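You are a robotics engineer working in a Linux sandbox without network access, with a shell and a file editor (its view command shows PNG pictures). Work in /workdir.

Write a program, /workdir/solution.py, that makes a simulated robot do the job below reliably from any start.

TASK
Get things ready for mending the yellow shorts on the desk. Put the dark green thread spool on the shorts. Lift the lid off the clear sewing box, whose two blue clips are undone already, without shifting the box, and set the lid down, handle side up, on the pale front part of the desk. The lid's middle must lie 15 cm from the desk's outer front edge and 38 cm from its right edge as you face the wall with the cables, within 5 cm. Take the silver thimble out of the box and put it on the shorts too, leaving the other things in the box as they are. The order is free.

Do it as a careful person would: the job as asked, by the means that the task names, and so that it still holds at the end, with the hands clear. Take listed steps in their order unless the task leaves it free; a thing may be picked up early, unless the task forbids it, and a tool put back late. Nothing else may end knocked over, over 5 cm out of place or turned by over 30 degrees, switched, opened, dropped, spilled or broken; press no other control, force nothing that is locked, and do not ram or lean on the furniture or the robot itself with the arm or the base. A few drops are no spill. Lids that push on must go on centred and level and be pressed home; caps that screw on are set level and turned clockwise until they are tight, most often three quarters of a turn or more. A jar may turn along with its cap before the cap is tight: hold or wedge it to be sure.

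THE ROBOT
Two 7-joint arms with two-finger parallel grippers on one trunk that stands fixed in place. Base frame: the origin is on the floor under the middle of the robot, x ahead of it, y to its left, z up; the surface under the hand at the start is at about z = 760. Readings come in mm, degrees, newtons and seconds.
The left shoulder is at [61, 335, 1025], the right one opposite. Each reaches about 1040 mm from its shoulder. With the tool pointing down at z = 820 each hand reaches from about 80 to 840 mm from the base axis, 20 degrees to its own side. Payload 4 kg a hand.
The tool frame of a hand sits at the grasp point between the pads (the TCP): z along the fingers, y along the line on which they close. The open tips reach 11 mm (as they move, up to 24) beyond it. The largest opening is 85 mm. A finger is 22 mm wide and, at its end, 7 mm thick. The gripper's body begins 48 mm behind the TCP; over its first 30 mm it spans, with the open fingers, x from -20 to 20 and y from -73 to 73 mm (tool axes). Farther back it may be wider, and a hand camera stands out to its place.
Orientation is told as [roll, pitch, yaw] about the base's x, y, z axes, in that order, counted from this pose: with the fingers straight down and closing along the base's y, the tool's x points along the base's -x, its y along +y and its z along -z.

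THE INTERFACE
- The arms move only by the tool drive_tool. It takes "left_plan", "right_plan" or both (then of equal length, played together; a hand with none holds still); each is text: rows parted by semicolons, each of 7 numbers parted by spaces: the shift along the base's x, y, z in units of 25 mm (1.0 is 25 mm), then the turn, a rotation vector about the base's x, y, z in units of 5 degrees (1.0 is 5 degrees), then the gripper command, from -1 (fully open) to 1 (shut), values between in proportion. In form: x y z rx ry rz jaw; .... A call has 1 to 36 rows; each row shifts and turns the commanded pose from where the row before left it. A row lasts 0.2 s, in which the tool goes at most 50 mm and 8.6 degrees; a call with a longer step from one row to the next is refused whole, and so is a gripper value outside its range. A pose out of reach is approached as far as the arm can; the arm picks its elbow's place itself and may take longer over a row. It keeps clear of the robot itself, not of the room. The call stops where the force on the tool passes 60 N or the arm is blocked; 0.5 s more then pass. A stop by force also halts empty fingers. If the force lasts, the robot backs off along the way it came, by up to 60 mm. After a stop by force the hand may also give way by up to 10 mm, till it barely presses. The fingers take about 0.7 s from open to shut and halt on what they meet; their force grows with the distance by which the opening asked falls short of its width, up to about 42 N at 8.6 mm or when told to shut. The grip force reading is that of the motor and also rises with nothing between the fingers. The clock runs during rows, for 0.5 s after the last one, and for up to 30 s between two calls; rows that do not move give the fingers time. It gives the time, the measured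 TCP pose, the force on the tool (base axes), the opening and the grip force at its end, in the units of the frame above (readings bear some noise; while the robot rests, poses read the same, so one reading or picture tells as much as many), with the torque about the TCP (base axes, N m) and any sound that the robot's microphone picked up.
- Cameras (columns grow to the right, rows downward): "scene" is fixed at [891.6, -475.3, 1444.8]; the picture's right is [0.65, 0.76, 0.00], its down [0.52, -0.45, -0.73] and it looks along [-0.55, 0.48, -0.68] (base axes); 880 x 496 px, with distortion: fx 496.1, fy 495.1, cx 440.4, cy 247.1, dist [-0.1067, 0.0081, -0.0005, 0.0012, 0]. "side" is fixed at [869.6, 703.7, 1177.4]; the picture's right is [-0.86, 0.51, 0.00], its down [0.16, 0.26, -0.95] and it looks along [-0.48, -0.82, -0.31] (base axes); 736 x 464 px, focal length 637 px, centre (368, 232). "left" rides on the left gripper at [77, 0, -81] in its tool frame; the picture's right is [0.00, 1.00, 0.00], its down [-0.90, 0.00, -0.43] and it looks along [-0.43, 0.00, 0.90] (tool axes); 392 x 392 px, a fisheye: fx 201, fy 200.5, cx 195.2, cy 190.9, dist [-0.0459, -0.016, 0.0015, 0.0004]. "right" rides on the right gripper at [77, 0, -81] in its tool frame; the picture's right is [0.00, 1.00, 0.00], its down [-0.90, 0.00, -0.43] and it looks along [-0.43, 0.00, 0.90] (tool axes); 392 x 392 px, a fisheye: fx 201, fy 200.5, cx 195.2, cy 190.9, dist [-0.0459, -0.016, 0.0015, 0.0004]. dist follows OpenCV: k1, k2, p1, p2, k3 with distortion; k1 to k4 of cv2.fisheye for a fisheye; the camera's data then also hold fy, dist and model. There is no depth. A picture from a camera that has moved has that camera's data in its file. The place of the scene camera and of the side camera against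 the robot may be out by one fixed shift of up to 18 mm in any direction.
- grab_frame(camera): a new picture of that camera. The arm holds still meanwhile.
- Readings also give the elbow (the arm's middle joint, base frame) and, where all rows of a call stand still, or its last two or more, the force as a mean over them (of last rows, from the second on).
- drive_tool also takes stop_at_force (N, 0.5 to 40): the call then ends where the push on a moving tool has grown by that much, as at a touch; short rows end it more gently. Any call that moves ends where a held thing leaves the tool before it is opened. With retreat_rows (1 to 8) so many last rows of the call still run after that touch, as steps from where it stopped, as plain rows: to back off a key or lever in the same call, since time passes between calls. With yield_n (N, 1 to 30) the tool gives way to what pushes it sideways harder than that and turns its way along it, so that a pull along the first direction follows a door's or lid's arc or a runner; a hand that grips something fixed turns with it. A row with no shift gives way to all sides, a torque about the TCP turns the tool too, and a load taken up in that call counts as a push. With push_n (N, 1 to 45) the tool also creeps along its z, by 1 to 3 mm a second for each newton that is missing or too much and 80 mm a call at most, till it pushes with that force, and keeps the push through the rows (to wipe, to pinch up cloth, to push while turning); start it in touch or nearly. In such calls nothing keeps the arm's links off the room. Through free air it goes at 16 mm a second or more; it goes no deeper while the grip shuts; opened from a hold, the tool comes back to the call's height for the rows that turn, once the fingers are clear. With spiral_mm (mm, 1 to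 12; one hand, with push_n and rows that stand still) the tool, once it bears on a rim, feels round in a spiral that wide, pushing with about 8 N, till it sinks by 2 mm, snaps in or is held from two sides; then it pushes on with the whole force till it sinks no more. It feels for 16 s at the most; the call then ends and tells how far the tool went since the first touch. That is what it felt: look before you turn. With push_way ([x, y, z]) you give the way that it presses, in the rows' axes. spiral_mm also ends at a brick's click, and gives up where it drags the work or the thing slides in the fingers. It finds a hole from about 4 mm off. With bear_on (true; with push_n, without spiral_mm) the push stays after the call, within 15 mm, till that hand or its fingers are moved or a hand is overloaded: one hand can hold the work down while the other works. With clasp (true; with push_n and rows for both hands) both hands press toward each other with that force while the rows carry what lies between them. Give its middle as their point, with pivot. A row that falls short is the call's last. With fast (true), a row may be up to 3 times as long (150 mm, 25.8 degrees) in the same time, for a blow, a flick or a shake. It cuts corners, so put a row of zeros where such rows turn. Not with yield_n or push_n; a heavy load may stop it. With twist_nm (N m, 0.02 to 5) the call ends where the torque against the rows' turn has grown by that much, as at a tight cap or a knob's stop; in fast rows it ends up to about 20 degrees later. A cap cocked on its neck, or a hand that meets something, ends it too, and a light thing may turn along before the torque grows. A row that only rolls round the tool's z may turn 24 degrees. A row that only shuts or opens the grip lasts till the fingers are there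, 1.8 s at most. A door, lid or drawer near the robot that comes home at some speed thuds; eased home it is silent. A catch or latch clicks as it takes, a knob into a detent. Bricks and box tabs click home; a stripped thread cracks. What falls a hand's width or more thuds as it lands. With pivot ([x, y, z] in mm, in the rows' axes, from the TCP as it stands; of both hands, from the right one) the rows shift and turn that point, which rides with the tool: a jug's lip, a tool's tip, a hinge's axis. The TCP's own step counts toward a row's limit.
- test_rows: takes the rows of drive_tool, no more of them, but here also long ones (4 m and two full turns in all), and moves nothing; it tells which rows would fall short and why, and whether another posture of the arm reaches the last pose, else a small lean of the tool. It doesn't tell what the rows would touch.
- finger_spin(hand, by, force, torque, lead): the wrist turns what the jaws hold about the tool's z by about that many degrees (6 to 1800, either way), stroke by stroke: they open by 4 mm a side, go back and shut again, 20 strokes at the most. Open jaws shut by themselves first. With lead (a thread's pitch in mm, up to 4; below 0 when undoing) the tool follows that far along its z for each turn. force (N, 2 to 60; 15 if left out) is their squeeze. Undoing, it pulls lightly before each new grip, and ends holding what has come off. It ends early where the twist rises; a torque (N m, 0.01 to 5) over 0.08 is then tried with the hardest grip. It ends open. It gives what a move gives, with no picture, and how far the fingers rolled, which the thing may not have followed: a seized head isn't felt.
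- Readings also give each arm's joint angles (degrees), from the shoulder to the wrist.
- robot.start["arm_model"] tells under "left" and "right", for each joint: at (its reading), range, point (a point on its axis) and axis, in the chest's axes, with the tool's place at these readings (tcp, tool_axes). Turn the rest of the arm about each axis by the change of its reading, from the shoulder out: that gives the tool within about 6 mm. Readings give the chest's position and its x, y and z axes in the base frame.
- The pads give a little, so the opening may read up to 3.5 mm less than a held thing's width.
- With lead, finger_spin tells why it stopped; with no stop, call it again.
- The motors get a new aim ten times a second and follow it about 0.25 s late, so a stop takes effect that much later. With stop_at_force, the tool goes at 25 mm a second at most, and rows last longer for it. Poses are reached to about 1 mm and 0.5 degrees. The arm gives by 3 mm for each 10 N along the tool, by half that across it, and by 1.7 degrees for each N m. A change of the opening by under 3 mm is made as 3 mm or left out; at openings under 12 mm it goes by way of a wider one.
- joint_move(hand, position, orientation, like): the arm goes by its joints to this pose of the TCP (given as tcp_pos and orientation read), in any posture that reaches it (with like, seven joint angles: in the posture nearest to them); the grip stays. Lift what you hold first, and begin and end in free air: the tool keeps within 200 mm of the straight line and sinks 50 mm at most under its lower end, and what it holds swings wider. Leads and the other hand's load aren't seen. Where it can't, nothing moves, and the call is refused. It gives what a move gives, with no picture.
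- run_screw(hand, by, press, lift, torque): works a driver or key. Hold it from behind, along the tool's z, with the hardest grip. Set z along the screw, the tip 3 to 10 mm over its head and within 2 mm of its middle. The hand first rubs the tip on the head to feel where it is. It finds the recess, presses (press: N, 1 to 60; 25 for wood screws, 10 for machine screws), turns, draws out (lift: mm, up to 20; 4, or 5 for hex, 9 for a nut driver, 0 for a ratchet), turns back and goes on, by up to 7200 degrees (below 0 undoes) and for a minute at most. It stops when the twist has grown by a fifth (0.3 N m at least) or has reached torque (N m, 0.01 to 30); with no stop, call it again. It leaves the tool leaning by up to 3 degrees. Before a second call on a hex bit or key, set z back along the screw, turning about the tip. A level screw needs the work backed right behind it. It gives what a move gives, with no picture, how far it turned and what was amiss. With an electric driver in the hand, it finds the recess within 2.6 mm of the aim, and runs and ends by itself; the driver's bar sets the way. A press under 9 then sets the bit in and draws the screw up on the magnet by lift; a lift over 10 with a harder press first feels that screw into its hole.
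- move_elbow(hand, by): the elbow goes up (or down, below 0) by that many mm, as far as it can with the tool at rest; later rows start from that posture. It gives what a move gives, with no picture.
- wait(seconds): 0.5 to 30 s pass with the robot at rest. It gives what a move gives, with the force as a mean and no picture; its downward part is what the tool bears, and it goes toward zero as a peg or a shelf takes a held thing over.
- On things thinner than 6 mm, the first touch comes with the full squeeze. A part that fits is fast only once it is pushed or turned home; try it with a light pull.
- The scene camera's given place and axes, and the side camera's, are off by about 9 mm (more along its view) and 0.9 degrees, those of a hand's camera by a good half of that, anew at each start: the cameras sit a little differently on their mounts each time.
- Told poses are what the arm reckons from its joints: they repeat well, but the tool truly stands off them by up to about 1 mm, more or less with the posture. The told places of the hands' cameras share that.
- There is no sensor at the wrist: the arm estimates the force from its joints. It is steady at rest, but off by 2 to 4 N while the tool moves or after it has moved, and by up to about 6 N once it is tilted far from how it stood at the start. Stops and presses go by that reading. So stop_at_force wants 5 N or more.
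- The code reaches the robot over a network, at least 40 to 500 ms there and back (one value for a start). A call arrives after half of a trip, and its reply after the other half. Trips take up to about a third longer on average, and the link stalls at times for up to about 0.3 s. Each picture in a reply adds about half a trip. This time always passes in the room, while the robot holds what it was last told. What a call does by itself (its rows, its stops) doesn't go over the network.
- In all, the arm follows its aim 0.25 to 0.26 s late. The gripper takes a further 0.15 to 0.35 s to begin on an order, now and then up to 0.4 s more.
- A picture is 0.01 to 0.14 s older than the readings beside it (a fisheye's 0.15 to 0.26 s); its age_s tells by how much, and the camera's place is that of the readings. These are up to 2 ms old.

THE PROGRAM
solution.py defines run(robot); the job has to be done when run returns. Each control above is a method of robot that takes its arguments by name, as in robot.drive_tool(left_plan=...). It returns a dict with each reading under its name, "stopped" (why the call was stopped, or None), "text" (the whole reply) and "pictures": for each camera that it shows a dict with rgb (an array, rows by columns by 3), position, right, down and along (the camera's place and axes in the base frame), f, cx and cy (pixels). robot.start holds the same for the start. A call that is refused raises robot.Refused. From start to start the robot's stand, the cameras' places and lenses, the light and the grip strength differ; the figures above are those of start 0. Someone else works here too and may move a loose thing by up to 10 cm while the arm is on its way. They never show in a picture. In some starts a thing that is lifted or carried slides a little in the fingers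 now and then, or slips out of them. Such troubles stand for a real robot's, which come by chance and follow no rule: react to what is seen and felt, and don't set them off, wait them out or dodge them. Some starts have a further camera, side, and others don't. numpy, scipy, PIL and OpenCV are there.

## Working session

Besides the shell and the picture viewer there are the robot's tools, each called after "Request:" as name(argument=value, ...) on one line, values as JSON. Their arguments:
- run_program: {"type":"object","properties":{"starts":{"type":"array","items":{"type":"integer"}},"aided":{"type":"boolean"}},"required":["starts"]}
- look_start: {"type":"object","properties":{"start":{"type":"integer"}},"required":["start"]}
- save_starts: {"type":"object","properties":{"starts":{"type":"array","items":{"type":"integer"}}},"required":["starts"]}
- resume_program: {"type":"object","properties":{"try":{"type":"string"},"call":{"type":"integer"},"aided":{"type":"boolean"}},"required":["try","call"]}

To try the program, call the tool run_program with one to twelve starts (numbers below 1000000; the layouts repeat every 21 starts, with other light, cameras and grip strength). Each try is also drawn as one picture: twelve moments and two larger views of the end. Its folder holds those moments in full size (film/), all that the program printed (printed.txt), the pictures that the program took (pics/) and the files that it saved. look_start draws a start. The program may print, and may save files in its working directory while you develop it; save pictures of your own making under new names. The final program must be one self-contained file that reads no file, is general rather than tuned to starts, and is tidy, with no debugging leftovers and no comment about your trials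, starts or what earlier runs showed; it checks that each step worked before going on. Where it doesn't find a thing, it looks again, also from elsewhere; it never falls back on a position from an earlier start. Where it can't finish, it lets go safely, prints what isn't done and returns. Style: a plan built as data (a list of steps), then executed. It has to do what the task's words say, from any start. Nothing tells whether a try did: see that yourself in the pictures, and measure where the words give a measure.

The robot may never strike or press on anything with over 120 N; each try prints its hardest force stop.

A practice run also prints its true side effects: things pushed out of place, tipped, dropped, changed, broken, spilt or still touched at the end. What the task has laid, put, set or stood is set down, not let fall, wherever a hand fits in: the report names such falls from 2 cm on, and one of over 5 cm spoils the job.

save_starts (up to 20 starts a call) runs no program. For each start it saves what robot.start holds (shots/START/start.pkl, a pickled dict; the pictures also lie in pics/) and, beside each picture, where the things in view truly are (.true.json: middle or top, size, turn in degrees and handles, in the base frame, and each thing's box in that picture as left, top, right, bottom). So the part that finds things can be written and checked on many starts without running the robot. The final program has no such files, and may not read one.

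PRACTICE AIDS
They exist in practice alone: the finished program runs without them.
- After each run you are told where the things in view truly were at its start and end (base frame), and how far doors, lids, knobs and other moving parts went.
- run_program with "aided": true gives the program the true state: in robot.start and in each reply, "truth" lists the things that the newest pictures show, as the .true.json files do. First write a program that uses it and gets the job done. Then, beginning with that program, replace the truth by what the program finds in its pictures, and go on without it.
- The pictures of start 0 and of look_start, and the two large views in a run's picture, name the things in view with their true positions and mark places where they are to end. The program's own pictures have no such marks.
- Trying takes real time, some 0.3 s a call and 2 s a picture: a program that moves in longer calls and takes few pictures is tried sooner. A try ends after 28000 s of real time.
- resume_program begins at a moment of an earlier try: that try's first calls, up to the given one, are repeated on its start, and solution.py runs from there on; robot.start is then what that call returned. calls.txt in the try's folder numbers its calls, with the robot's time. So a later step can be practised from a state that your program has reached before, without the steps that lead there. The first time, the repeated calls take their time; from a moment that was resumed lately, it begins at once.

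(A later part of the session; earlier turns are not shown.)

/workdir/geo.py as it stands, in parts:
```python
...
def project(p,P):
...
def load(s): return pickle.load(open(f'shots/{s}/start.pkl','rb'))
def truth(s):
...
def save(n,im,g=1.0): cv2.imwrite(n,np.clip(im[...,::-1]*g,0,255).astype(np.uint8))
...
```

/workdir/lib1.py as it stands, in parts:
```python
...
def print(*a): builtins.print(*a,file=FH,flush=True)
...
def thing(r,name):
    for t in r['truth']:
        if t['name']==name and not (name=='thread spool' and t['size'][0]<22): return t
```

View /workdir/v/a.png

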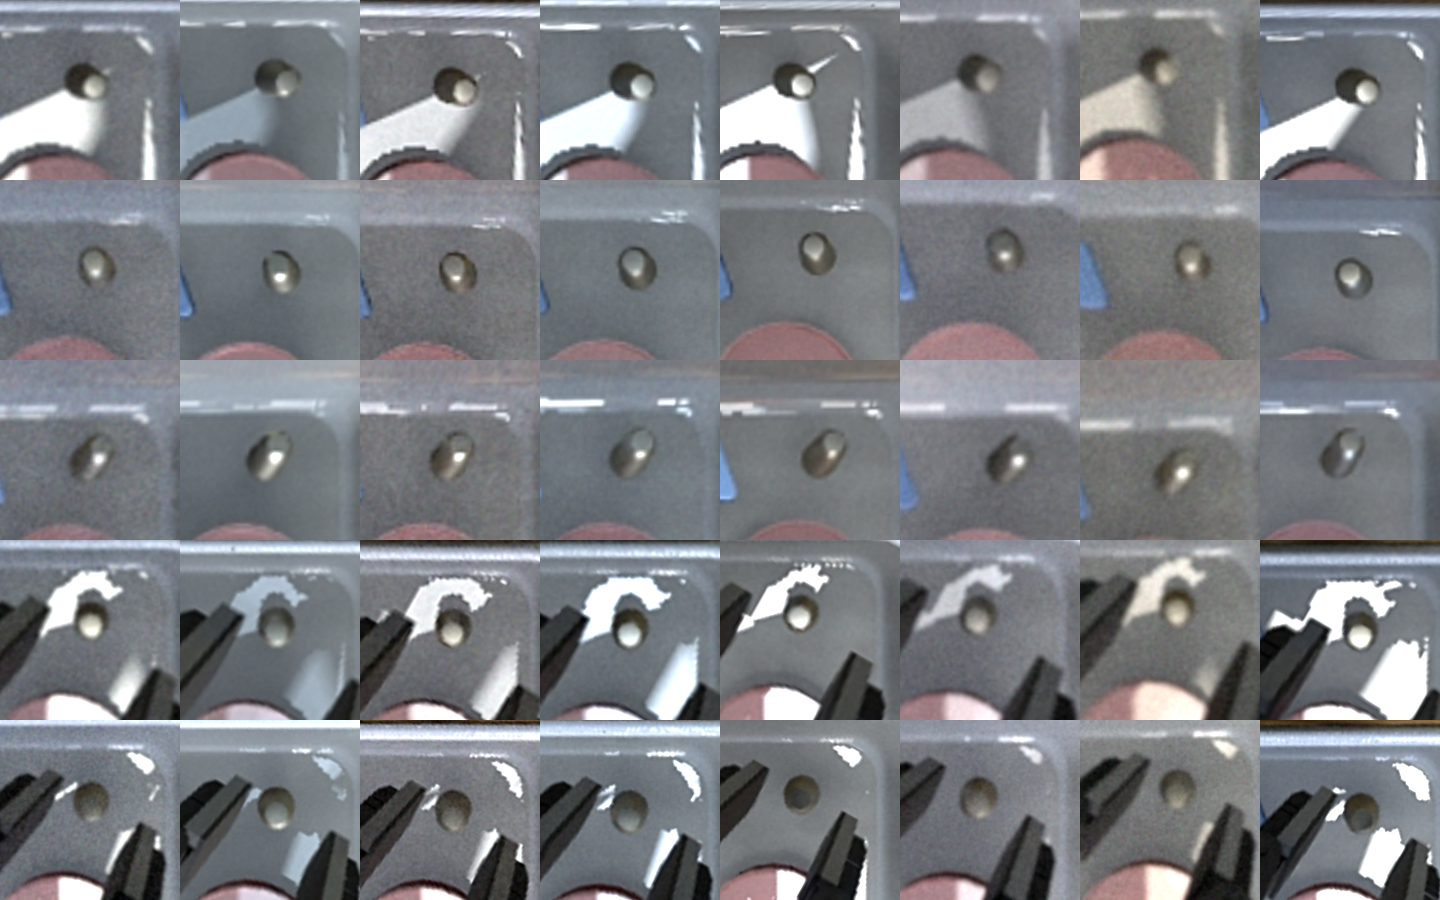

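```bash
cd /workdir; cat > an2.py <<'E'
from geo import *
np.set_printoptions(suppress=True,linewidth=200,precision=2)
res={}
for s in range(40):
    st=load(s); o=np.array(truth(s)['sewing box']['centre'])-[370,150,802]
    for cam in ('scene','right','left'):
        p=st['pictures'][cam]; f=cv2.GaussianBlur(p['rgb'].astype(np.float32),(0,0),0.8)
        def col(P,r,pick=None):
            g=np.stack(np.meshgrid(np.linspace(-r,r,21),np.linspace(-r,r,21),[0]),-1).reshape(-1,3)+P+o
            uv=project(p,g); ok=(uv[:,0]>0)&(uv[:,1]>0)&(uv[:,0]<f.shape[1]-1)&(uv[:,1]<f.shape[0]-1)
            if cam!='scene': ok&=(np.hypot(uv[:,0]-195,uv[:,1]-191)<200)&((uv[:,1]<215)|(abs(uv[:,0]-196)<55))
            if ok.mean()<0.95: return None
            c=f[uv[:,1].round().astype(int).clip(0,f.shape[0]-1),uv[:,0].round().astype(int).clip(0,f.shape[1]-1)]
            if pick: k=np.argsort(-np.log((c[:,1]+6)/(c[:,0]+6)))[:pick]; c=c[k]
            return np.median(c,0)
        for n,P,r,pick in (('pale',[340,-200,760],50,0),('wood',[520,-230,760],30,0),('shorts',[600,30,765],30,0),('spool',[753,-118,775],40,25),('handle',[370,185,853],35,20),('bank',[620,-440,775],12,0)):
            c=col(np.array(P),r,pick)
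            if c is not None: res.setdefault((n,cam=='scene'),[]).append([*c,np.log((c[1]+6)/(c[0]+6)),np.log((c[2]+6)/(c[1]+6))])
for k,v in sorted(res.items()):
    v=np.array(v); print(k,len(v),'G',np.percentile(v[:,1],[0,50,100]),'g/r',np.percentile(v[:,3],[0,10,50,90,100]),'b/g',np.percentile(v[:,4],[0,10,50,90,100]))
E
python3 an2.py; python3 -c "
from geo import *
out=[]
for s in (2,4,6,7):
  D=pickle.load(open(f'runs/008_start{s}/log.pkl','rb'))
  out.append(np.vstack([d[2]['rgb'] for d in D if d[0] in('desk','wide')]))
save('v/a.png',np.hstack(out),1.3)
"
```

```text
('bank', False) 12 G [ 5.74 13.76 38.95] g/r [-0.31 -0.19  0.13  0.22  0.24] b/g [-0.65 -0.21  0.22  0.29  0.3 ]
('bank', True) 25 G [ 3.62 14.35 20.83] g/r [-0.    0.09  0.18  0.26  0.32] b/g [0.05 0.17 0.23 0.3  0.32]
('handle', False) 72 G [ 72.96 110.32 156.51] g/r [0.24 0.31 0.38 0.46 0.49] b/g [0.1  0.15 0.19 0.25 0.29]
('handle', True) 40 G [ 50.57  85.55 153.97] g/r [0.25 0.33 0.42 0.52 0.62] b/g [0.14 0.16 0.21 0.29 0.3 ]
('pale', False) 80 G [ 55.82  94.39 147.72] g/r [-0.09 -0.05 -0.01  0.03  0.08] b/g [-0.15 -0.11 -0.07 -0.02  0.01]
('pale', True) 40 G [ 64.95  93.33 134.31] g/r [-0.08 -0.04 -0.    0.03  0.06] b/g [-0.12 -0.1  -0.05 -0.    0.03]
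('shorts', False) 17 G [ 55.93  77.92 101.05] g/r [-0.16 -0.15 -0.1  -0.06 -0.05] b/g [-0.88 -0.86 -0.81 -0.76 -0.7 ]
('shorts', True) 40 G [ 45.95  77.03 107.57] g/r [-0.16 -0.13 -0.09 -0.06 -0.02] b/g [-0.91 -0.85 -0.8  -0.74 -0.7 ]
('spool', False) 33 G [23.07 33.84 44.62] g/r [0.44 0.48 0.57 0.62 0.67] b/g [-0.07 -0.06  0.    0.05  0.09]
('spool', True) 40 G [10.72 23.08 38.72] g/r [0.49 0.6  0.65 0.71 0.73] b/g [-0.12 -0.02  0.03  0.08  0.14]
('wood', False) 62 G [23.9  44.65 71.76] g/r [-0.47 -0.43 -0.39 -0.35 -0.31] b/g [-1.47 -1.38 -1.23 -1.07 -0.96]
('wood', True) 38 G [29.   41.4  63.24] g/r [-0.47 -0.44 -0.38 -0.33 -0.28] b/g [-1.49 -1.33 -1.21 -0.93 -0.51]
```

View /workdir/v/a.png

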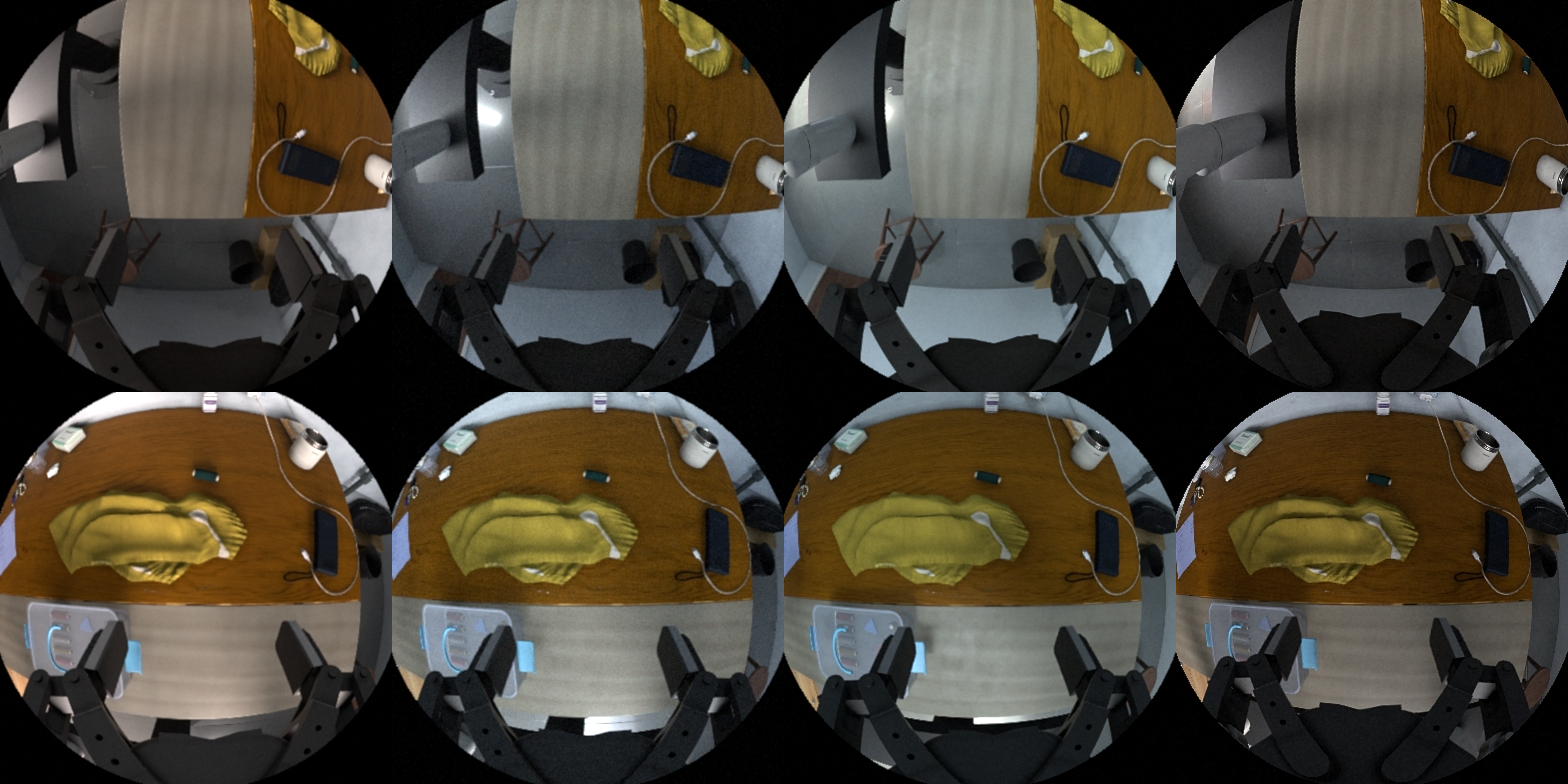

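```bash
mkdir -p /workdir/src; cd /workdir; cat > src/a_head.py <<'E'
"""Gets things ready for mending: the spool and the thimble go onto the shorts, the lid onto the desk.

Lengths are in mm and angles in degrees, in the robot's base frame. A hand's attitude is given as
(yaw, lean, roll); at a yaw of 180 its camera is on the side away from the robot, and a lean tips the
fingers toward the camera's side. PLAN, at the end of the file, lists the steps.
"""
import itertools
from collections import namedtuple

import cv2
import numpy as np
from scipy.ndimage import map_coordinates
from scipy.optimize import least_squares
from scipy.spatial.transform import Rotation

UP = np.array([0.0, 0.0, 1.0])
DESK = 760.0

# Where the lid's middle is to lie.
LID_FROM_FRONT, LID_FROM_RIGHT, LID_TOLERANCE = 150.0, 380.0, 50.0

# Sizes of the things.
SPOOL_LENGTH, SPOOL_RADIUS = 58.0, 12.5
THIMBLE_RADIUS, THIMBLE_TOP_RADIUS, THIMBLE_HEIGHT = 9.2, 6.0, 22.0
BOX_FLOOR, BOX_HEIGHT = 4.0, 85.0
BOX_INSIDE = np.array([76.0, 111.0])     # half sizes at the floor; the walls flare by 4 mm
RIM_HEIGHT = 83.0                        # of the rim's centre line
LID_HALF = np.array([87.0, 122.0])
LID_SEAT, LID_FACE = 77.0, 12.3          # its lower edge when on the box; its top face over that edge
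HANDLE_OVER_FACE, HANDLE_REACH = 3.7, 41.5
CLOTH = 3.0                              # thickness of the shorts where they lie flat

# The hands.
FULL_OPENING = 85.0
CAMERA_ON_TOOL = np.array([77.0, 0.0, -81.0])
TOOL_DOWN = np.diag([-1.0, 1.0, -1.0])


class Trouble(Exception):
    """A step did not work out; it may be tried again."""


def turned(heading):
    return Rotation.from_euler("z", heading, degrees=True).as_matrix()


def attitude(yaw, lean=0.0, roll=0.0):
    """The tool's axes as columns."""
    return Rotation.from_euler("xyz", [roll, lean, yaw], degrees=True).as_matrix() @ TOOL_DOWN


def wrapped(angle, period=360.0):
    return (angle + period / 2) % period - period / 2


def at_height(point, z):
    return np.array([point[0], point[1], z], float)


def apart(a, b):
    """Distance seen from above."""
    return float(np.hypot(a[0] - b[0], a[1] - b[1]))


def placed(points, pose):
    """Points of a thing in the base frame; a pose is (x, y, z, heading, tilt about y, tilt about x)."""
    return points @ Rotation.from_euler("ZYX", pose[3:], degrees=True).as_matrix().T + pose[:3]


# ---------------------------------------------------------------------------------------- shapes

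def handle_line():
    """Centre line of the lid's handle, from the middle of its hinge; it bulges toward +y."""
    angle = np.linspace(0.08, np.pi - 0.08, 44)
    cos, sin = np.cos(angle), np.sin(angle)
    scale = (np.abs(cos) ** 2.55 + sin ** 2.55) ** (-1 / 2.55)
    return np.stack([45 * scale * cos, 42 * scale * sin, 0 * angle], axis=1)


def rim_line(half=(82.4, 116.8), radius=22.0):
    """Centre line of the box's rim, a rounded rectangle."""
    corners = []
    for k, signs in enumerate([(1, 1), (-1, 1), (-1, -1), (1, -1)]):
        angle = np.linspace(0, np.pi / 2, 5) + k * np.pi / 2
        corners.append(np.multiply(signs, np.subtract(half, radius))
                       + radius * np.stack([np.cos(angle), np.sin(angle)], axis=1))
    line = np.vstack([part for k in range(4) for part in
                      (corners[k], np.linspace(corners[k][-1], corners[(k + 1) % 4][0], 20)[1:-1])])
    return np.c_[line, np.zeros(len(line))]


Outline = namedtuple("Outline", "line feature contrast")
HANDLE = Outline(handle_line(), "cyan", 14.0)
RIM = Outline(rim_line(), "grey", 8.0)


def tip_reach(opening):
    """How far the finger tips stand beyond the TCP; the fingers swing on 57 mm links."""
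    return 24.3 - 57.15 + np.sqrt(57.15 ** 2 - (opening / 2 - 5) ** 2)


def hand_parts(opening):
    """Points on the hand in tool axes, part by part: two fingers, two linkages, the palm, the rest."""
    tip, inner, knuckle = tip_reach(opening), opening / 2, 63 + 0.12 * opening
    finger = [(11, inner, tip), (11, inner + 7, tip), (11, inner + 7, tip - 6), (11, inner + 13, tip - 7),
              (11, inner + 13, tip - 22), (14, inner + 13, tip - 38), (11, inner, tip - 38)]
    linkage = [*np.linspace((14, inner + 31, tip - 43), (14, knuckle, -70), 9), (14, knuckle, -82),
               (20, inner, tip - 38), (20, 8, -85)]
    parts = [np.array([(x * across, y * side, z) for x, y, z in part for across in (-1, 0, 1)])
             for part in (finger, linkage) for side in (-1, 1)]
    palm = [(x, y * side, z) for x in (-20, 20) for side in (-1, 1) for y, z in ((20, -48), (42, -85))]
    housings = [(x, y, z) for y in (-17, 0, 17)
                for x, z in ((-53, -82), (-53, -122), (-31, -82), (66, -95), (89, -83), (99, -105))]
    wrist = [(40 * np.cos(a), 40 * np.sin(a), z) for a in np.arange(12) * np.pi / 6 for z in (-100, -150)]
    return parts + [np.array(palm, float), np.array(housings + wrist, float)]


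E
cat > src/b_see.py <<'E'
# ---------------------------------------------------------------------------------------- seeing

class Patch:
    """A rectangle of square cells seen from above; rows run along its x, columns along its y."""

    def __init__(self, centre, half, cell, heading=0.0):
        self.cell = cell
        self.x, self.y = (np.arange(-round(h / cell), round(h / cell) + 1) * cell for h in half)
        local = np.stack(np.meshgrid(self.x, self.y, indexing="ij"), axis=-1)
        self.xy = local @ turned(heading)[:2, :2].T + np.asarray(centre[:2], float)

    def points(self, z):
        return np.dstack([self.xy, np.full(self.xy.shape[:2], z)])

    def disc(self, radius):
        size = 2 * round(radius / self.cell) + 1
        return cv2.getStructuringElement(cv2.MORPH_ELLIPSE, (size, size))

    def peak(self, score):
        index = np.unravel_index(np.argmax(score), score.shape)
        return self.xy[index], float(score[index])


class View:
    """A picture that can be read at points in the room. What the own hand hides reads as NaN."""

    def __init__(self, picture, hand=None):
        self.picture = picture
        self.mount = hand.mount if hand else np.zeros(6)
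        rgb = cv2.GaussianBlur(picture["rgb"].astype(np.float32), (0, 0), 0.7)
        if hand:
            rgb[self._hidden_by(hand)] = np.nan
        red, green, blue = np.moveaxis(rgb + 6, -1, 0)
        self.features = {"green": np.log(green / red), "blue": np.log(blue / green), "dusk": -np.log(blue),
                         "grey": (red + green + blue) / 3, "cyan": (green + blue) / 2 - red}

    def _hidden_by(self, hand):
        rows, columns = self.picture["rgb"].shape[:2]
        hidden = np.ones((rows, columns), np.uint8)
        middle = (round(self.picture["cx"]), round(self.picture["cy"]))
        cv2.circle(hidden, middle, round(1.03 * self.picture["f"]), 0, -1)
        for part in hand_parts(hand.width)[:-1]:
            pixels = self.project(part @ hand.axes.T + hand.at)
            cv2.fillConvexPoly(hidden, cv2.convexHull(np.round(pixels).astype(np.int32)), 1)
        margin = 11 if self.mount.any() else 27
        return cv2.dilate(hidden, cv2.getStructuringElement(cv2.MORPH_ELLIPSE, (margin, margin))) > 0

    def frame(self, mount=None):
        """The camera's place and axes (as rows), corrected for how it sits on its mount."""
        mount = self.mount if mount is None else mount
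        axes = np.array([self.picture[name] for name in ("right", "down", "along")], float)
        return (self.picture["position"] + mount[:3] @ axes,
                Rotation.from_rotvec(mount[3:], degrees=True).as_matrix().T @ axes)

    def project(self, points, mount=None):
        place, axes = self.frame(mount)
        x, y, z = np.moveaxis((points - place) @ axes.T, -1, 0)
        lens, k = self.picture, self.picture.get("dist", np.zeros(5))
        if lens.get("model") == "fisheye":
            radius = np.hypot(x, y) + 1e-9
            angle = np.minimum(np.arctan2(radius, z), np.pi / 2)
            scale = angle * np.polyval([*k[3::-1], 1], angle ** 2) / radius
            u, v = x * scale, y * scale
        else:
            depth = np.where(z > 0.7 * np.hypot(x, y), z, np.nan)
            x, y = x / depth, y / depth
            r2 = x * x + y * y
            scale = np.polyval([k[4], k[1], k[0], 1], r2)
            u = x * scale + 2 * k[2] * x * y + k[3] * (r2 + 2 * x * x)
            v = y * scale + 2 * k[3] * x * y + k[2] * (r2 + 2 * y * y)
        return np.stack([lens["cx"] + lens["f"] * u, lens["cy"] + lens.get("fy", lens["f"]) * v], axis=-1)

    def read_pixels(self, feature, pixels):
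        pixels = np.nan_to_num(pixels, nan=-9.0)
        return map_coordinates(self.features[feature], [pixels[..., 1], pixels[..., 0]], order=1, cval=np.nan)

    def read(self, points, *features):
        pixels = self.project(points)
        values = [self.read_pixels(feature, pixels) for feature in features]
        return values if len(values) > 1 else values[0]


def mean_seen(values, axis, least=1):
    """Mean of what is not NaN; NaN where fewer than `least` values were seen."""
    count = np.isfinite(values).sum(axis)
    return np.where(count >= least, np.nansum(values, axis) / np.maximum(count, 1), np.nan)


def is_wood(green, blue):
    return (green < -0.2) & (blue < -0.55)


def is_yellow(green, blue):
    return (green > -0.225) & (green < 0.12) & (blue < -0.45)


Desk = namedtuple("Desk", "corner heading")     # the front right corner; the heading points at the wall


def find_seam(view):
    """A point on the line where the pale part of the desk meets the brown part, and the desk's heading."""
    patch = Patch((550, -150), (450, 700), 3)
    green, blue = view.read(patch.points(DESK), "green", "blue")
    points = patch.xy[1:-1][is_wood(green, blue)[2:] & (blue > -0.3)[:-2]]
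    best = np.zeros(len(points), bool)
    for heading in np.arange(-25, 25.1, 0.5):
        offsets = points @ turned(heading)[:2, 0]
        counts, edges = np.histogram(offsets, np.arange(-400, 1400, 4))
        on_line = np.abs(offsets - edges[np.argmax(counts)] - 2) < 5
        best = on_line if on_line.sum() > best.sum() else best
    if best.sum() < 80:
        return None
    slope = np.polyfit(points[best, 1], points[best, 0], 1)[0]
    return points[best].mean(0), -np.degrees(np.arctan(slope))


def find_desk(view):
    """The right edge is where the brown wood ends, the front edge the first long edge before the seam."""
    seam = find_seam(view)
    if seam is None:
        return None
    origin, heading = seam
    patch = Patch(origin, (450, 900), 3, heading)
    green, blue, grey = view.read(patch.points(DESK), "green", "blue", "grey")
    wood = np.where(np.isnan(green), np.nan, is_wood(green, blue))
    share = mean_seen(wood[(patch.x > 12) & (patch.x < 300)], 0, least=25)
    windows = np.lib.stride_tricks.sliding_window_view(share, 28)
    drop = np.nan_to_num(mean_seen(windows[:, 22:], 1, 6) - mean_seen(windows[:, :22], 1, 8))
    if drop.max() < 0.65:
        return None
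    right = patch.y[np.argmax(drop) + 22] - patch.cell / 2

    columns = (patch.y > right + 40) & (patch.y < right + 560)
    colour = np.stack([green, blue, np.log(grey)], axis=-1)[:, columns]
    change = np.linalg.norm(colour[3:] - colour[:-3], axis=-1)
    x = patch.x[:-3] + 1.5 * patch.cell
    seen = [row[np.isfinite(row)] for row in change]
    strength = np.array([np.percentile(row, 35) if len(row) > 50 else np.nan for row in seen])
    for i in np.flatnonzero(x < -60)[:3:-1]:
        if strength[i] > 0.09:
            front = x[i - 3 + np.nanargmax(strength[i - 3:i + 1])]
            return Desk(origin + turned(heading)[:2, :2] @ (front, right), heading)
    return None


Shorts = namedtuple("Shorts", "patch cloth covered shade")


def find_shorts(view):
    """The largest yellow area: its bare cloth, and the same with whatever lies on it."""
    patch = Patch(view.frame()[0], (450, 550), 2)
    green, blue, grey = view.read(patch.points(DESK + CLOTH), "green", "blue", "grey")
    yellow = cv2.medianBlur(is_yellow(green, blue).astype(np.uint8), 5)
    yellow = cv2.morphologyEx(yellow, cv2.MORPH_CLOSE, patch.disc(5))
    outlines = cv2.findContours(yellow, cv2.RETR_EXTERNAL, cv2.CHAIN_APPROX_NONE)[0]
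    outline = max(outlines, key=cv2.contourArea, default=None)
    if outline is None or cv2.contourArea(outline) * patch.cell ** 2 < 20000:
        return None
    covered = cv2.drawContours(np.zeros_like(yellow), [outline], -1, 1, -1)
    return Shorts(patch, covered & yellow, covered, np.nan_to_num(np.log(grey), nan=np.nanmean(np.log(grey))))


def depth_inside(patch, mask):
    return cv2.distanceTransform(mask, cv2.DIST_L2, 5) * patch.cell


def lies_on(shorts, point, margin):
    index = np.argmin(np.linalg.norm(shorts.patch.xy - point[:2], axis=-1))
    return depth_inside(shorts.patch, shorts.covered).flat[index] >= margin


def free_spot(shorts, radius, avoid=()):
    """A place near the middle of the shorts with bare, unfolded cloth all round it."""
    patch = shorts.patch
    shade = cv2.GaussianBlur(shorts.shade.astype(np.float32), (0, 0), 2.5 / patch.cell)
    creases = np.hypot(*np.gradient(shade, patch.cell))
    disc = patch.disc(radius).astype(np.float32)
    folded = np.sqrt(cv2.filter2D(creases ** 2, -1, disc / disc.sum()).clip(0))
    middle = patch.xy[shorts.covered > 0].mean(0)
    room = depth_inside(patch, shorts.cloth)
    score = np.minimum(room, radius + 20) - 2500 * folded - 0.15 * np.linalg.norm(patch.xy - middle, axis=-1)
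    for point in avoid:
        score -= 2 * np.maximum(0, 85 - np.linalg.norm(patch.xy - point[:2], axis=-1))
    spot, best = patch.peak(np.where(room > radius, score, -np.inf))
    return spot if np.isfinite(best) else None


Spool = namedtuple("Spool", "centre heading")   # its axis is the y axis turned by the heading


def find_spool(view, near, reach):
    """The dark green patch that has the size of the lying spool."""
    patch = Patch(near, (reach, reach), 1.0 if reach < 200 else 2.0)
    green, blue, grey = view.read(patch.points(DESK + SPOOL_RADIUS), "green", "blue", "grey")
    thread = (green > 0.16) & (green - blue > 0.22) & (blue > -0.4) & (grey < 75)
    thread = cv2.medianBlur(thread.astype(np.uint8), 5)
    thread = cv2.morphologyEx(thread, cv2.MORPH_CLOSE, patch.disc(4))
    count, labels, stats, _ = cv2.connectedComponentsWithStats(thread)
    found = []
    for label in range(1, count):
        if not 450 < stats[label, cv2.CC_STAT_AREA] * patch.cell ** 2 < 3200:
            continue
        inside = labels == label
        variances, axes = np.linalg.eigh(np.cov(patch.xy[inside].T))
        width, length = np.sqrt(12 * variances)
        if 38 < length < 78 and 12 < width < 0.85 * length and np.median(green[inside]) > 0.28:
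            heading = wrapped(np.degrees(np.arctan2(-axes[0, 1], axes[1, 1])), 180)
            centre = at_height(patch.xy[inside].mean(0), DESK + SPOOL_RADIUS)
            found.append((np.median((green - blue)[inside]), Spool(centre, heading)))
    return max(found, key=lambda item: item[0])[1] if found else None


def find_handle(view, near, reach, z):
    """Rough pose of the thin blue bow, taken to lie level at height z, and how well it matches."""
    patch = Patch(near, (reach, reach), 2.5)
    green = view.read(patch.points(z), "green")
    ridge = cv2.morphologyEx(np.nan_to_num(green, nan=1.0).clip(0.08, 1).astype(np.float32),
                             cv2.MORPH_TOPHAT, patch.disc(9))
    ridge = cv2.GaussianBlur(np.minimum(ridge, 0.2) / 0.2, (0, 0), 0.8)
    best = (0.0, None)
    for heading in np.arange(-180, 180, 6.0):
        cells = np.round(HANDLE.line @ turned(heading).T / patch.cell).astype(int) + 22
        template = np.zeros((45, 45), np.float32)
        np.add.at(template, (cells[:, 0], cells[:, 1]), 1 / len(cells))
        centre, match = patch.peak(cv2.filter2D(ridge, -1, template, borderType=cv2.BORDER_CONSTANT))
        if match > best[0]:
            best = (match, np.array([*centre, z, heading, 0, 0]))
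    return best


def trace(view, outline, pose, mount, span):
    """Across each point of the expected line: the pixel where the real line runs, and that direction."""
    pixels = view.project(placed(outline.line, pose), mount)
    across = np.gradient(pixels, axis=0)[:, ::-1] * (-1, 1)
    across /= np.linalg.norm(across, axis=1, keepdims=True) + 1e-9
    steps = np.arange(-span, span + 0.1, 0.5)
    profile = view.read_pixels(outline.feature, pixels[:, None] + steps[:, None] * across[:, None])
    seen = np.isfinite(profile).all(1)
    profile = np.nan_to_num(profile)
    ground, crest = np.maximum(profile[:, :3].mean(1), profile[:, -3:].mean(1)), profile.max(1)
    weight = np.maximum(profile - (ground + crest)[:, None] / 2, 0) + 1e-9
    offset = weight @ steps / weight.sum(1)
    return pixels + offset[:, None] * across, across, seen & (crest - ground > outline.contrast)


Fit = namedtuple("Fit", "poses mount matched")
LEVEL = (True, True, False, True, False, False)


def fit_outlines(views, things, spans, free=LEVEL, mount=None):
    """Fits (outline, pose) pairs to the views. Given a first guess of the camera's mount, fits that too.

    `matched` is, for each thing and view, the share of its line that was found where the fit puts it.
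    """
    outlines, poses = [thing[0] for thing in things], np.array([thing[1] for thing in things], float)
    free = np.tile(free, (len(things), 1))
    count = free.sum()
    pairs = list(itertools.product(range(len(things)), views))

    def unpack(values):
        guess = poses.copy()
        guess[free] = values[:count]
        return guess, None if mount is None else values[count:]

    def misses(values):
        guess, seat = unpack(values)
        return [((view.project(placed(outlines[k].line, guess[k]), seat) - pixels) * across).sum(1)[good]
                for (k, view), (pixels, across, good) in zip(pairs, traces)]

    def residuals(values):
        priors = [(values[:count] - poses[free]) / 100]
        if mount is not None:
            priors.append(values[count:] / (8, 8, 8, 1, 1, 1))
        return np.concatenate(misses(values) + priors)

    values = np.r_[poses[free], [] if mount is None else mount]
    for span in spans:
        guess, seat = unpack(values)
        traces = [trace(view, outlines[k], guess[k], seat, span) for k, view in pairs]
        values = least_squares(residuals, values, loss="cauchy", f_scale=span / 8).x
    matched = [(np.abs(miss) < 1.8).sum() / len(outlines[k].line) for (k, _), miss in zip(pairs, misses(values))]
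    return Fit(*unpack(values), np.reshape(matched, (len(things), len(views))))


def thimble_scores(views, patch, floor, feature):
    """For each cell: how far a thimble standing there would stand out all round its outline."""
    angles = np.arange(16) * np.pi / 8
    outward = np.stack([np.cos(angles), np.sin(angles)], axis=1)
    middle = floor + THIMBLE_HEIGHT / 2
    scores = []
    for view in views:
        eye = view.frame()[0]
        foot, top = (eye[:2] + (patch.xy[:, :, None] + radius * outward - eye[:2]) * (eye[2] - middle) / (eye[2] - z)
                     for radius, z in ((THIMBLE_RADIUS, floor + 1), (THIMBLE_TOP_RADIUS, floor + THIMBLE_HEIGHT - 2)))
        edge = np.where((((foot - top) * outward).sum(-1) > 0)[..., None], foot, top)
        inside, outside = (view.read(np.insert(edge + step * outward, 2, middle, axis=-1), feature)
                           for step in (-1.8, 2.2))
        contrast = np.clip((inside - outside) / 0.25, -0.6, 1)
        scores.append(mean_seen(np.minimum(contrast[..., :8], contrast[..., 8:]), -1, least=6))
    return np.nan_to_num(mean_seen(np.array(scores), 0, least=min(2, len(views))), nan=-1.0)


def find_thimble(views, patch, floor, feature, allowed=True):
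    """The foot of the thimble, and how well it matches."""
    rough, _ = patch.peak(np.where(allowed, thimble_scores(views, patch, floor, feature), -1))
    fine = Patch(rough, (4, 4), 0.4)
    scores = thimble_scores(views, fine, floor, feature)
    weight = np.maximum(scores - scores.max() + 0.1, 0)
    return at_height((fine.xy * weight[..., None]).sum((0, 1)) / weight.sum(), floor), float(scores.max())


E
cat > t1.py <<'E'
import sys,time
from geo import load,truth,save
exec(open('src/a_head.py').read()+open('src/b_see.py').read())
np.set_printoptions(suppress=True,linewidth=200,precision=1)
class H:
    def __init__(s,r,side):
        s.mount=np.zeros(6); s.width=r[side+'_width']; s.at=np.array(r[side+'_tcp_pos']); s.axes=attitude(*r[side+'_orientation'][::-1])
for s in range(int(sys.argv[1]),int(sys.argv[2])):
    st=load(s); T=truth(s); b=np.array(T['sewing box']['centre']); o=f'{s:2d}'
    for cam in ('right','left','scene'):
        v=View(st['pictures'][cam],H(st,cam) if cam!='scene' else None)
        d=find_desk(v); o+=' |'+cam[0]+' desk '+(str((d.corner-b[:2]+[180,710]).round().astype(int)) if d else '-')
        m,p=find_handle(v,(500,100),450,853); o+=' h %.2f %d,%d'%(m,apart(p,b),p[3])
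        sp=find_spool(v,(700,0),550); o+=' s '+('%d,%d'%(apart(sp.centre,T['thread spool']['centre']),sp.heading) if sp else '-')
    print(o)
E
time python3 t1.py 0 40
```

```text
 0 |r desk [-2  9] h 0.74 5,0 s 3,-26 |l desk - h 0.96 3,0 s - |s desk - h 0.97 10,6 s 10,-13
 1 |r desk - h 0.66 7,0 s - |l desk [-2 31] h 0.96 5,0 s - |s desk - h 0.97 12,6 s 15,-17
 2 |r desk [-9  2] h 0.53 20,0 s - |l desk - h 0.97 3,0 s - |s desk [11  6] h 0.89 3,0 s 2,-16
 3 |r desk [  0 -10] h 0.59 9,0 s - |l desk - h 0.94 3,0 s - |s desk [ -1 -19] h 0.96 14,0 s 23,-8
 4 |r desk [-2  9] h 0.79 10,0 s 2,-20 |l desk [-6 35] h 0.92 5,0 s - |s desk [ 8 22] h 0.91 5,0 s 3,-16
 5 |r desk [-2 19] h 0.79 3,0 s 4,-20 |l desk - h 0.95 5,0 s - |s desk - h 0.98 44,6 s 37,-16
 6 |r desk [-5  5] h 0.38 10,-12 s 1,-21 |l desk [ 9 18] h 0.95 7,0 s - |s desk [ 31 -23] h 0.96 30,0 s 35,-15
 7 |r desk [-2 20] h 0.34 508,-168 s - |l desk - h 0.83 12,0 s 412,-88 |s desk - h 0.96 37,0 s 44,16
 8 |r desk [-9 16] h 0.82 5,0 s 16,-10 |l desk - h 0.87 15,0 s 563,-87 |s desk - h 0.96 10,0 s 15,-12
 9 |r desk - h 0.59 2,0 s - |l desk [ 2 20] h 0.95 3,0 s - |s desk - h 0.92 39,6 s 19,-12
10 |r desk [-4 18] h 0.64 20,0 s 13,-23 |l desk [ 3 39] h 0.89 2,0 s 559,89 |s desk [-2  7] h 0.88 3,0 s 10,-16
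11 |r desk [-2 18] h 0.73 12,0 s 10,-21 |l desk - h 0.97 3,0 s - |s desk - h 0.98 21,0 s 9,-16
12 |r desk [ 8 14] h 0.69 7,0 s 9,-21 |l desk - h 0.95 13,0 s - |s desk [12 13] h 0.97 17,0 s 14,-8
13 |r desk [ 6 18] h 0.76 10,0 s 12,-24 |l desk [-1 -3] h 0.96 5,0 s - |s desk - h 0.93 31,6 s 21,-11
14 |r desk [ 5 14] h 0.73 3,0 s 7,-25 |l desk - h 0.98 5,0 s - |s desk [ 29 -32] h 0.96 17,0 s 31,-6
15 |r desk [3 2] h 0.24 453,18 s - |l desk - h 0.94 2,0 s 571,86 |s desk [10  0] h 0.93 12,0 s 15,-16
16 |r desk [7 6] h 0.55 11,0 s 7,-25 |l desk [ 2 14] h 0.95 7,0 s - |s desk [  1 -21] h 0.95 13,0 s 24,-11
17 |r desk [-4  3] h 0.83 7,0 s 5,-20 |l desk [-9 13] h 0.96 12,0 s - |s desk [-11   0] h 0.96 13,0 s 14,-14
18 |r desk [ 1 -2] h 0.76 15,0 s 12,-20 |l desk - h 0.95 2,0 s - |s desk [-22   3] h 0.95 19,0 s 8,-17
19 |r desk [ 7 13] h 0.23 339,-162 s - |l desk - h 0.94 7,0 s 392,-89 |s desk - h 0.98 37,0 s 28,-15
20 |r desk [12 25] h 0.40 5,-12 s 3,-24 |l desk [ 5 56] h 0.96 5,0 s - |s desk [14  0] h 0.96 10,0 s 14,-14
21 |r desk [2 3] h 0.71 7,0 s 12,-18 |l desk [ -3 -29] h 0.89 5,0 s - |s desk [12 17] h 0.90 5,0 s 4,-12
22 |r desk [4 2] h 0.81 12,0 s - |l desk - h 0.91 5,0 s - |s desk [-14  -4] h 0.97 18,0 s 19,-10
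23 |r desk - h 0.72 7,0 s 4,-24 |l desk - h 0.96 7,0 s - |s desk [ 10 -76] h 0.97 37,0 s 64,-11
24 |r desk [8 7] h 0.76 5,-6 s 0,-20 |l desk - h 0.96 3,0 s - |s desk [-17  -1] h 0.96 13,0 s 9,-17
25 |r desk [12 -2] h 0.80 9,0 s 12,-26 |l desk - h 0.90 5,0 s - |s desk [ 6 12] h 0.95 2,0 s 9,-16
26 |r desk [-5  1] h 0.89 3,0 s 6,-20 |l desk - h 0.90 7,0 s 561,88 |s desk - h 0.93 41,0 s 12,-11
27 |r desk [1 5] h 0.94 5,0 s 5,-18 |l desk - h 0.97 5,0 s - |s desk - h 0.98 5,0 s 11,-21
28 |r desk [-4 17] h 0.89 7,0 s 14,-18 |l desk [ 1 11] h 0.96 5,0 s - |s desk - h 0.91 7,6 s 4,-12
29 |r desk - h 0.72 20,-6 s 18,-21 |l desk [-7 11] h 0.87 2,-6 s - |s desk [-38 -10] h 0.95 23,0 s 33,-17
30 |r desk - h 0.83 10,0 s 10,-21 |l desk [-6 33] h 0.89 5,0 s - |s desk - h 0.94 18,0 s 12,-14
31 |r desk [11 19] h 0.76 12,0 s 8,-25 |l desk - h 0.97 7,0 s - |s desk [-12  -7] h 0.97 13,0 s 8,-16
32 |r desk [-2 20] h 0.61 5,0 s 11,-24 |l desk - h 0.95 2,0 s - |s desk [-20   9] h 0.96 18,0 s 10,-13
33 |r desk [-4 17] h 0.73 3,0 s 1,-22 |l desk - h 0.91 2,0 s - |s desk - h 0.47 2,0 s 7,-13
34 |r desk [15 21] h 0.40 7,-12 s - |l desk - h 0.95 9,0 s - |s desk [-21   1] h 0.92 14,0 s 4,-17
35 |r desk - h 0.72 2,6 s 5,-12 |l desk - h 0.97 3,0 s - |s desk - h 0.85 9,0 s 10,-9
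36 |r desk [0 8] h 0.83 2,0 s 1,-23 |l desk - h 0.96 5,0 s - |s desk - h 0.98 25,6 s 15,-13
37 |r desk [-4 17] h 0.87 12,0 s 16,-23 |l desk [ 0 34] h 0.91 7,-6 s - |s desk [ -6 -25] h 0.97 20,0 s 34,-14
38 |r desk [-10   9] h 0.52 12,0 s 17,-22 |l desk - h 0.87 2,-6 s 583,-88 |s desk - h 0.99 21,0 s 10,-16
39 |r desk [17  4] h 0.47 26,-12 s 12,-21 |l desk [26 43] h 0.89 7,6 s 560,-88 |s desk [-22 -22] h 0.84 16,0 s 17,-16
real	0m52.483s
user	0m50.782s
sys	0m1.307s
```

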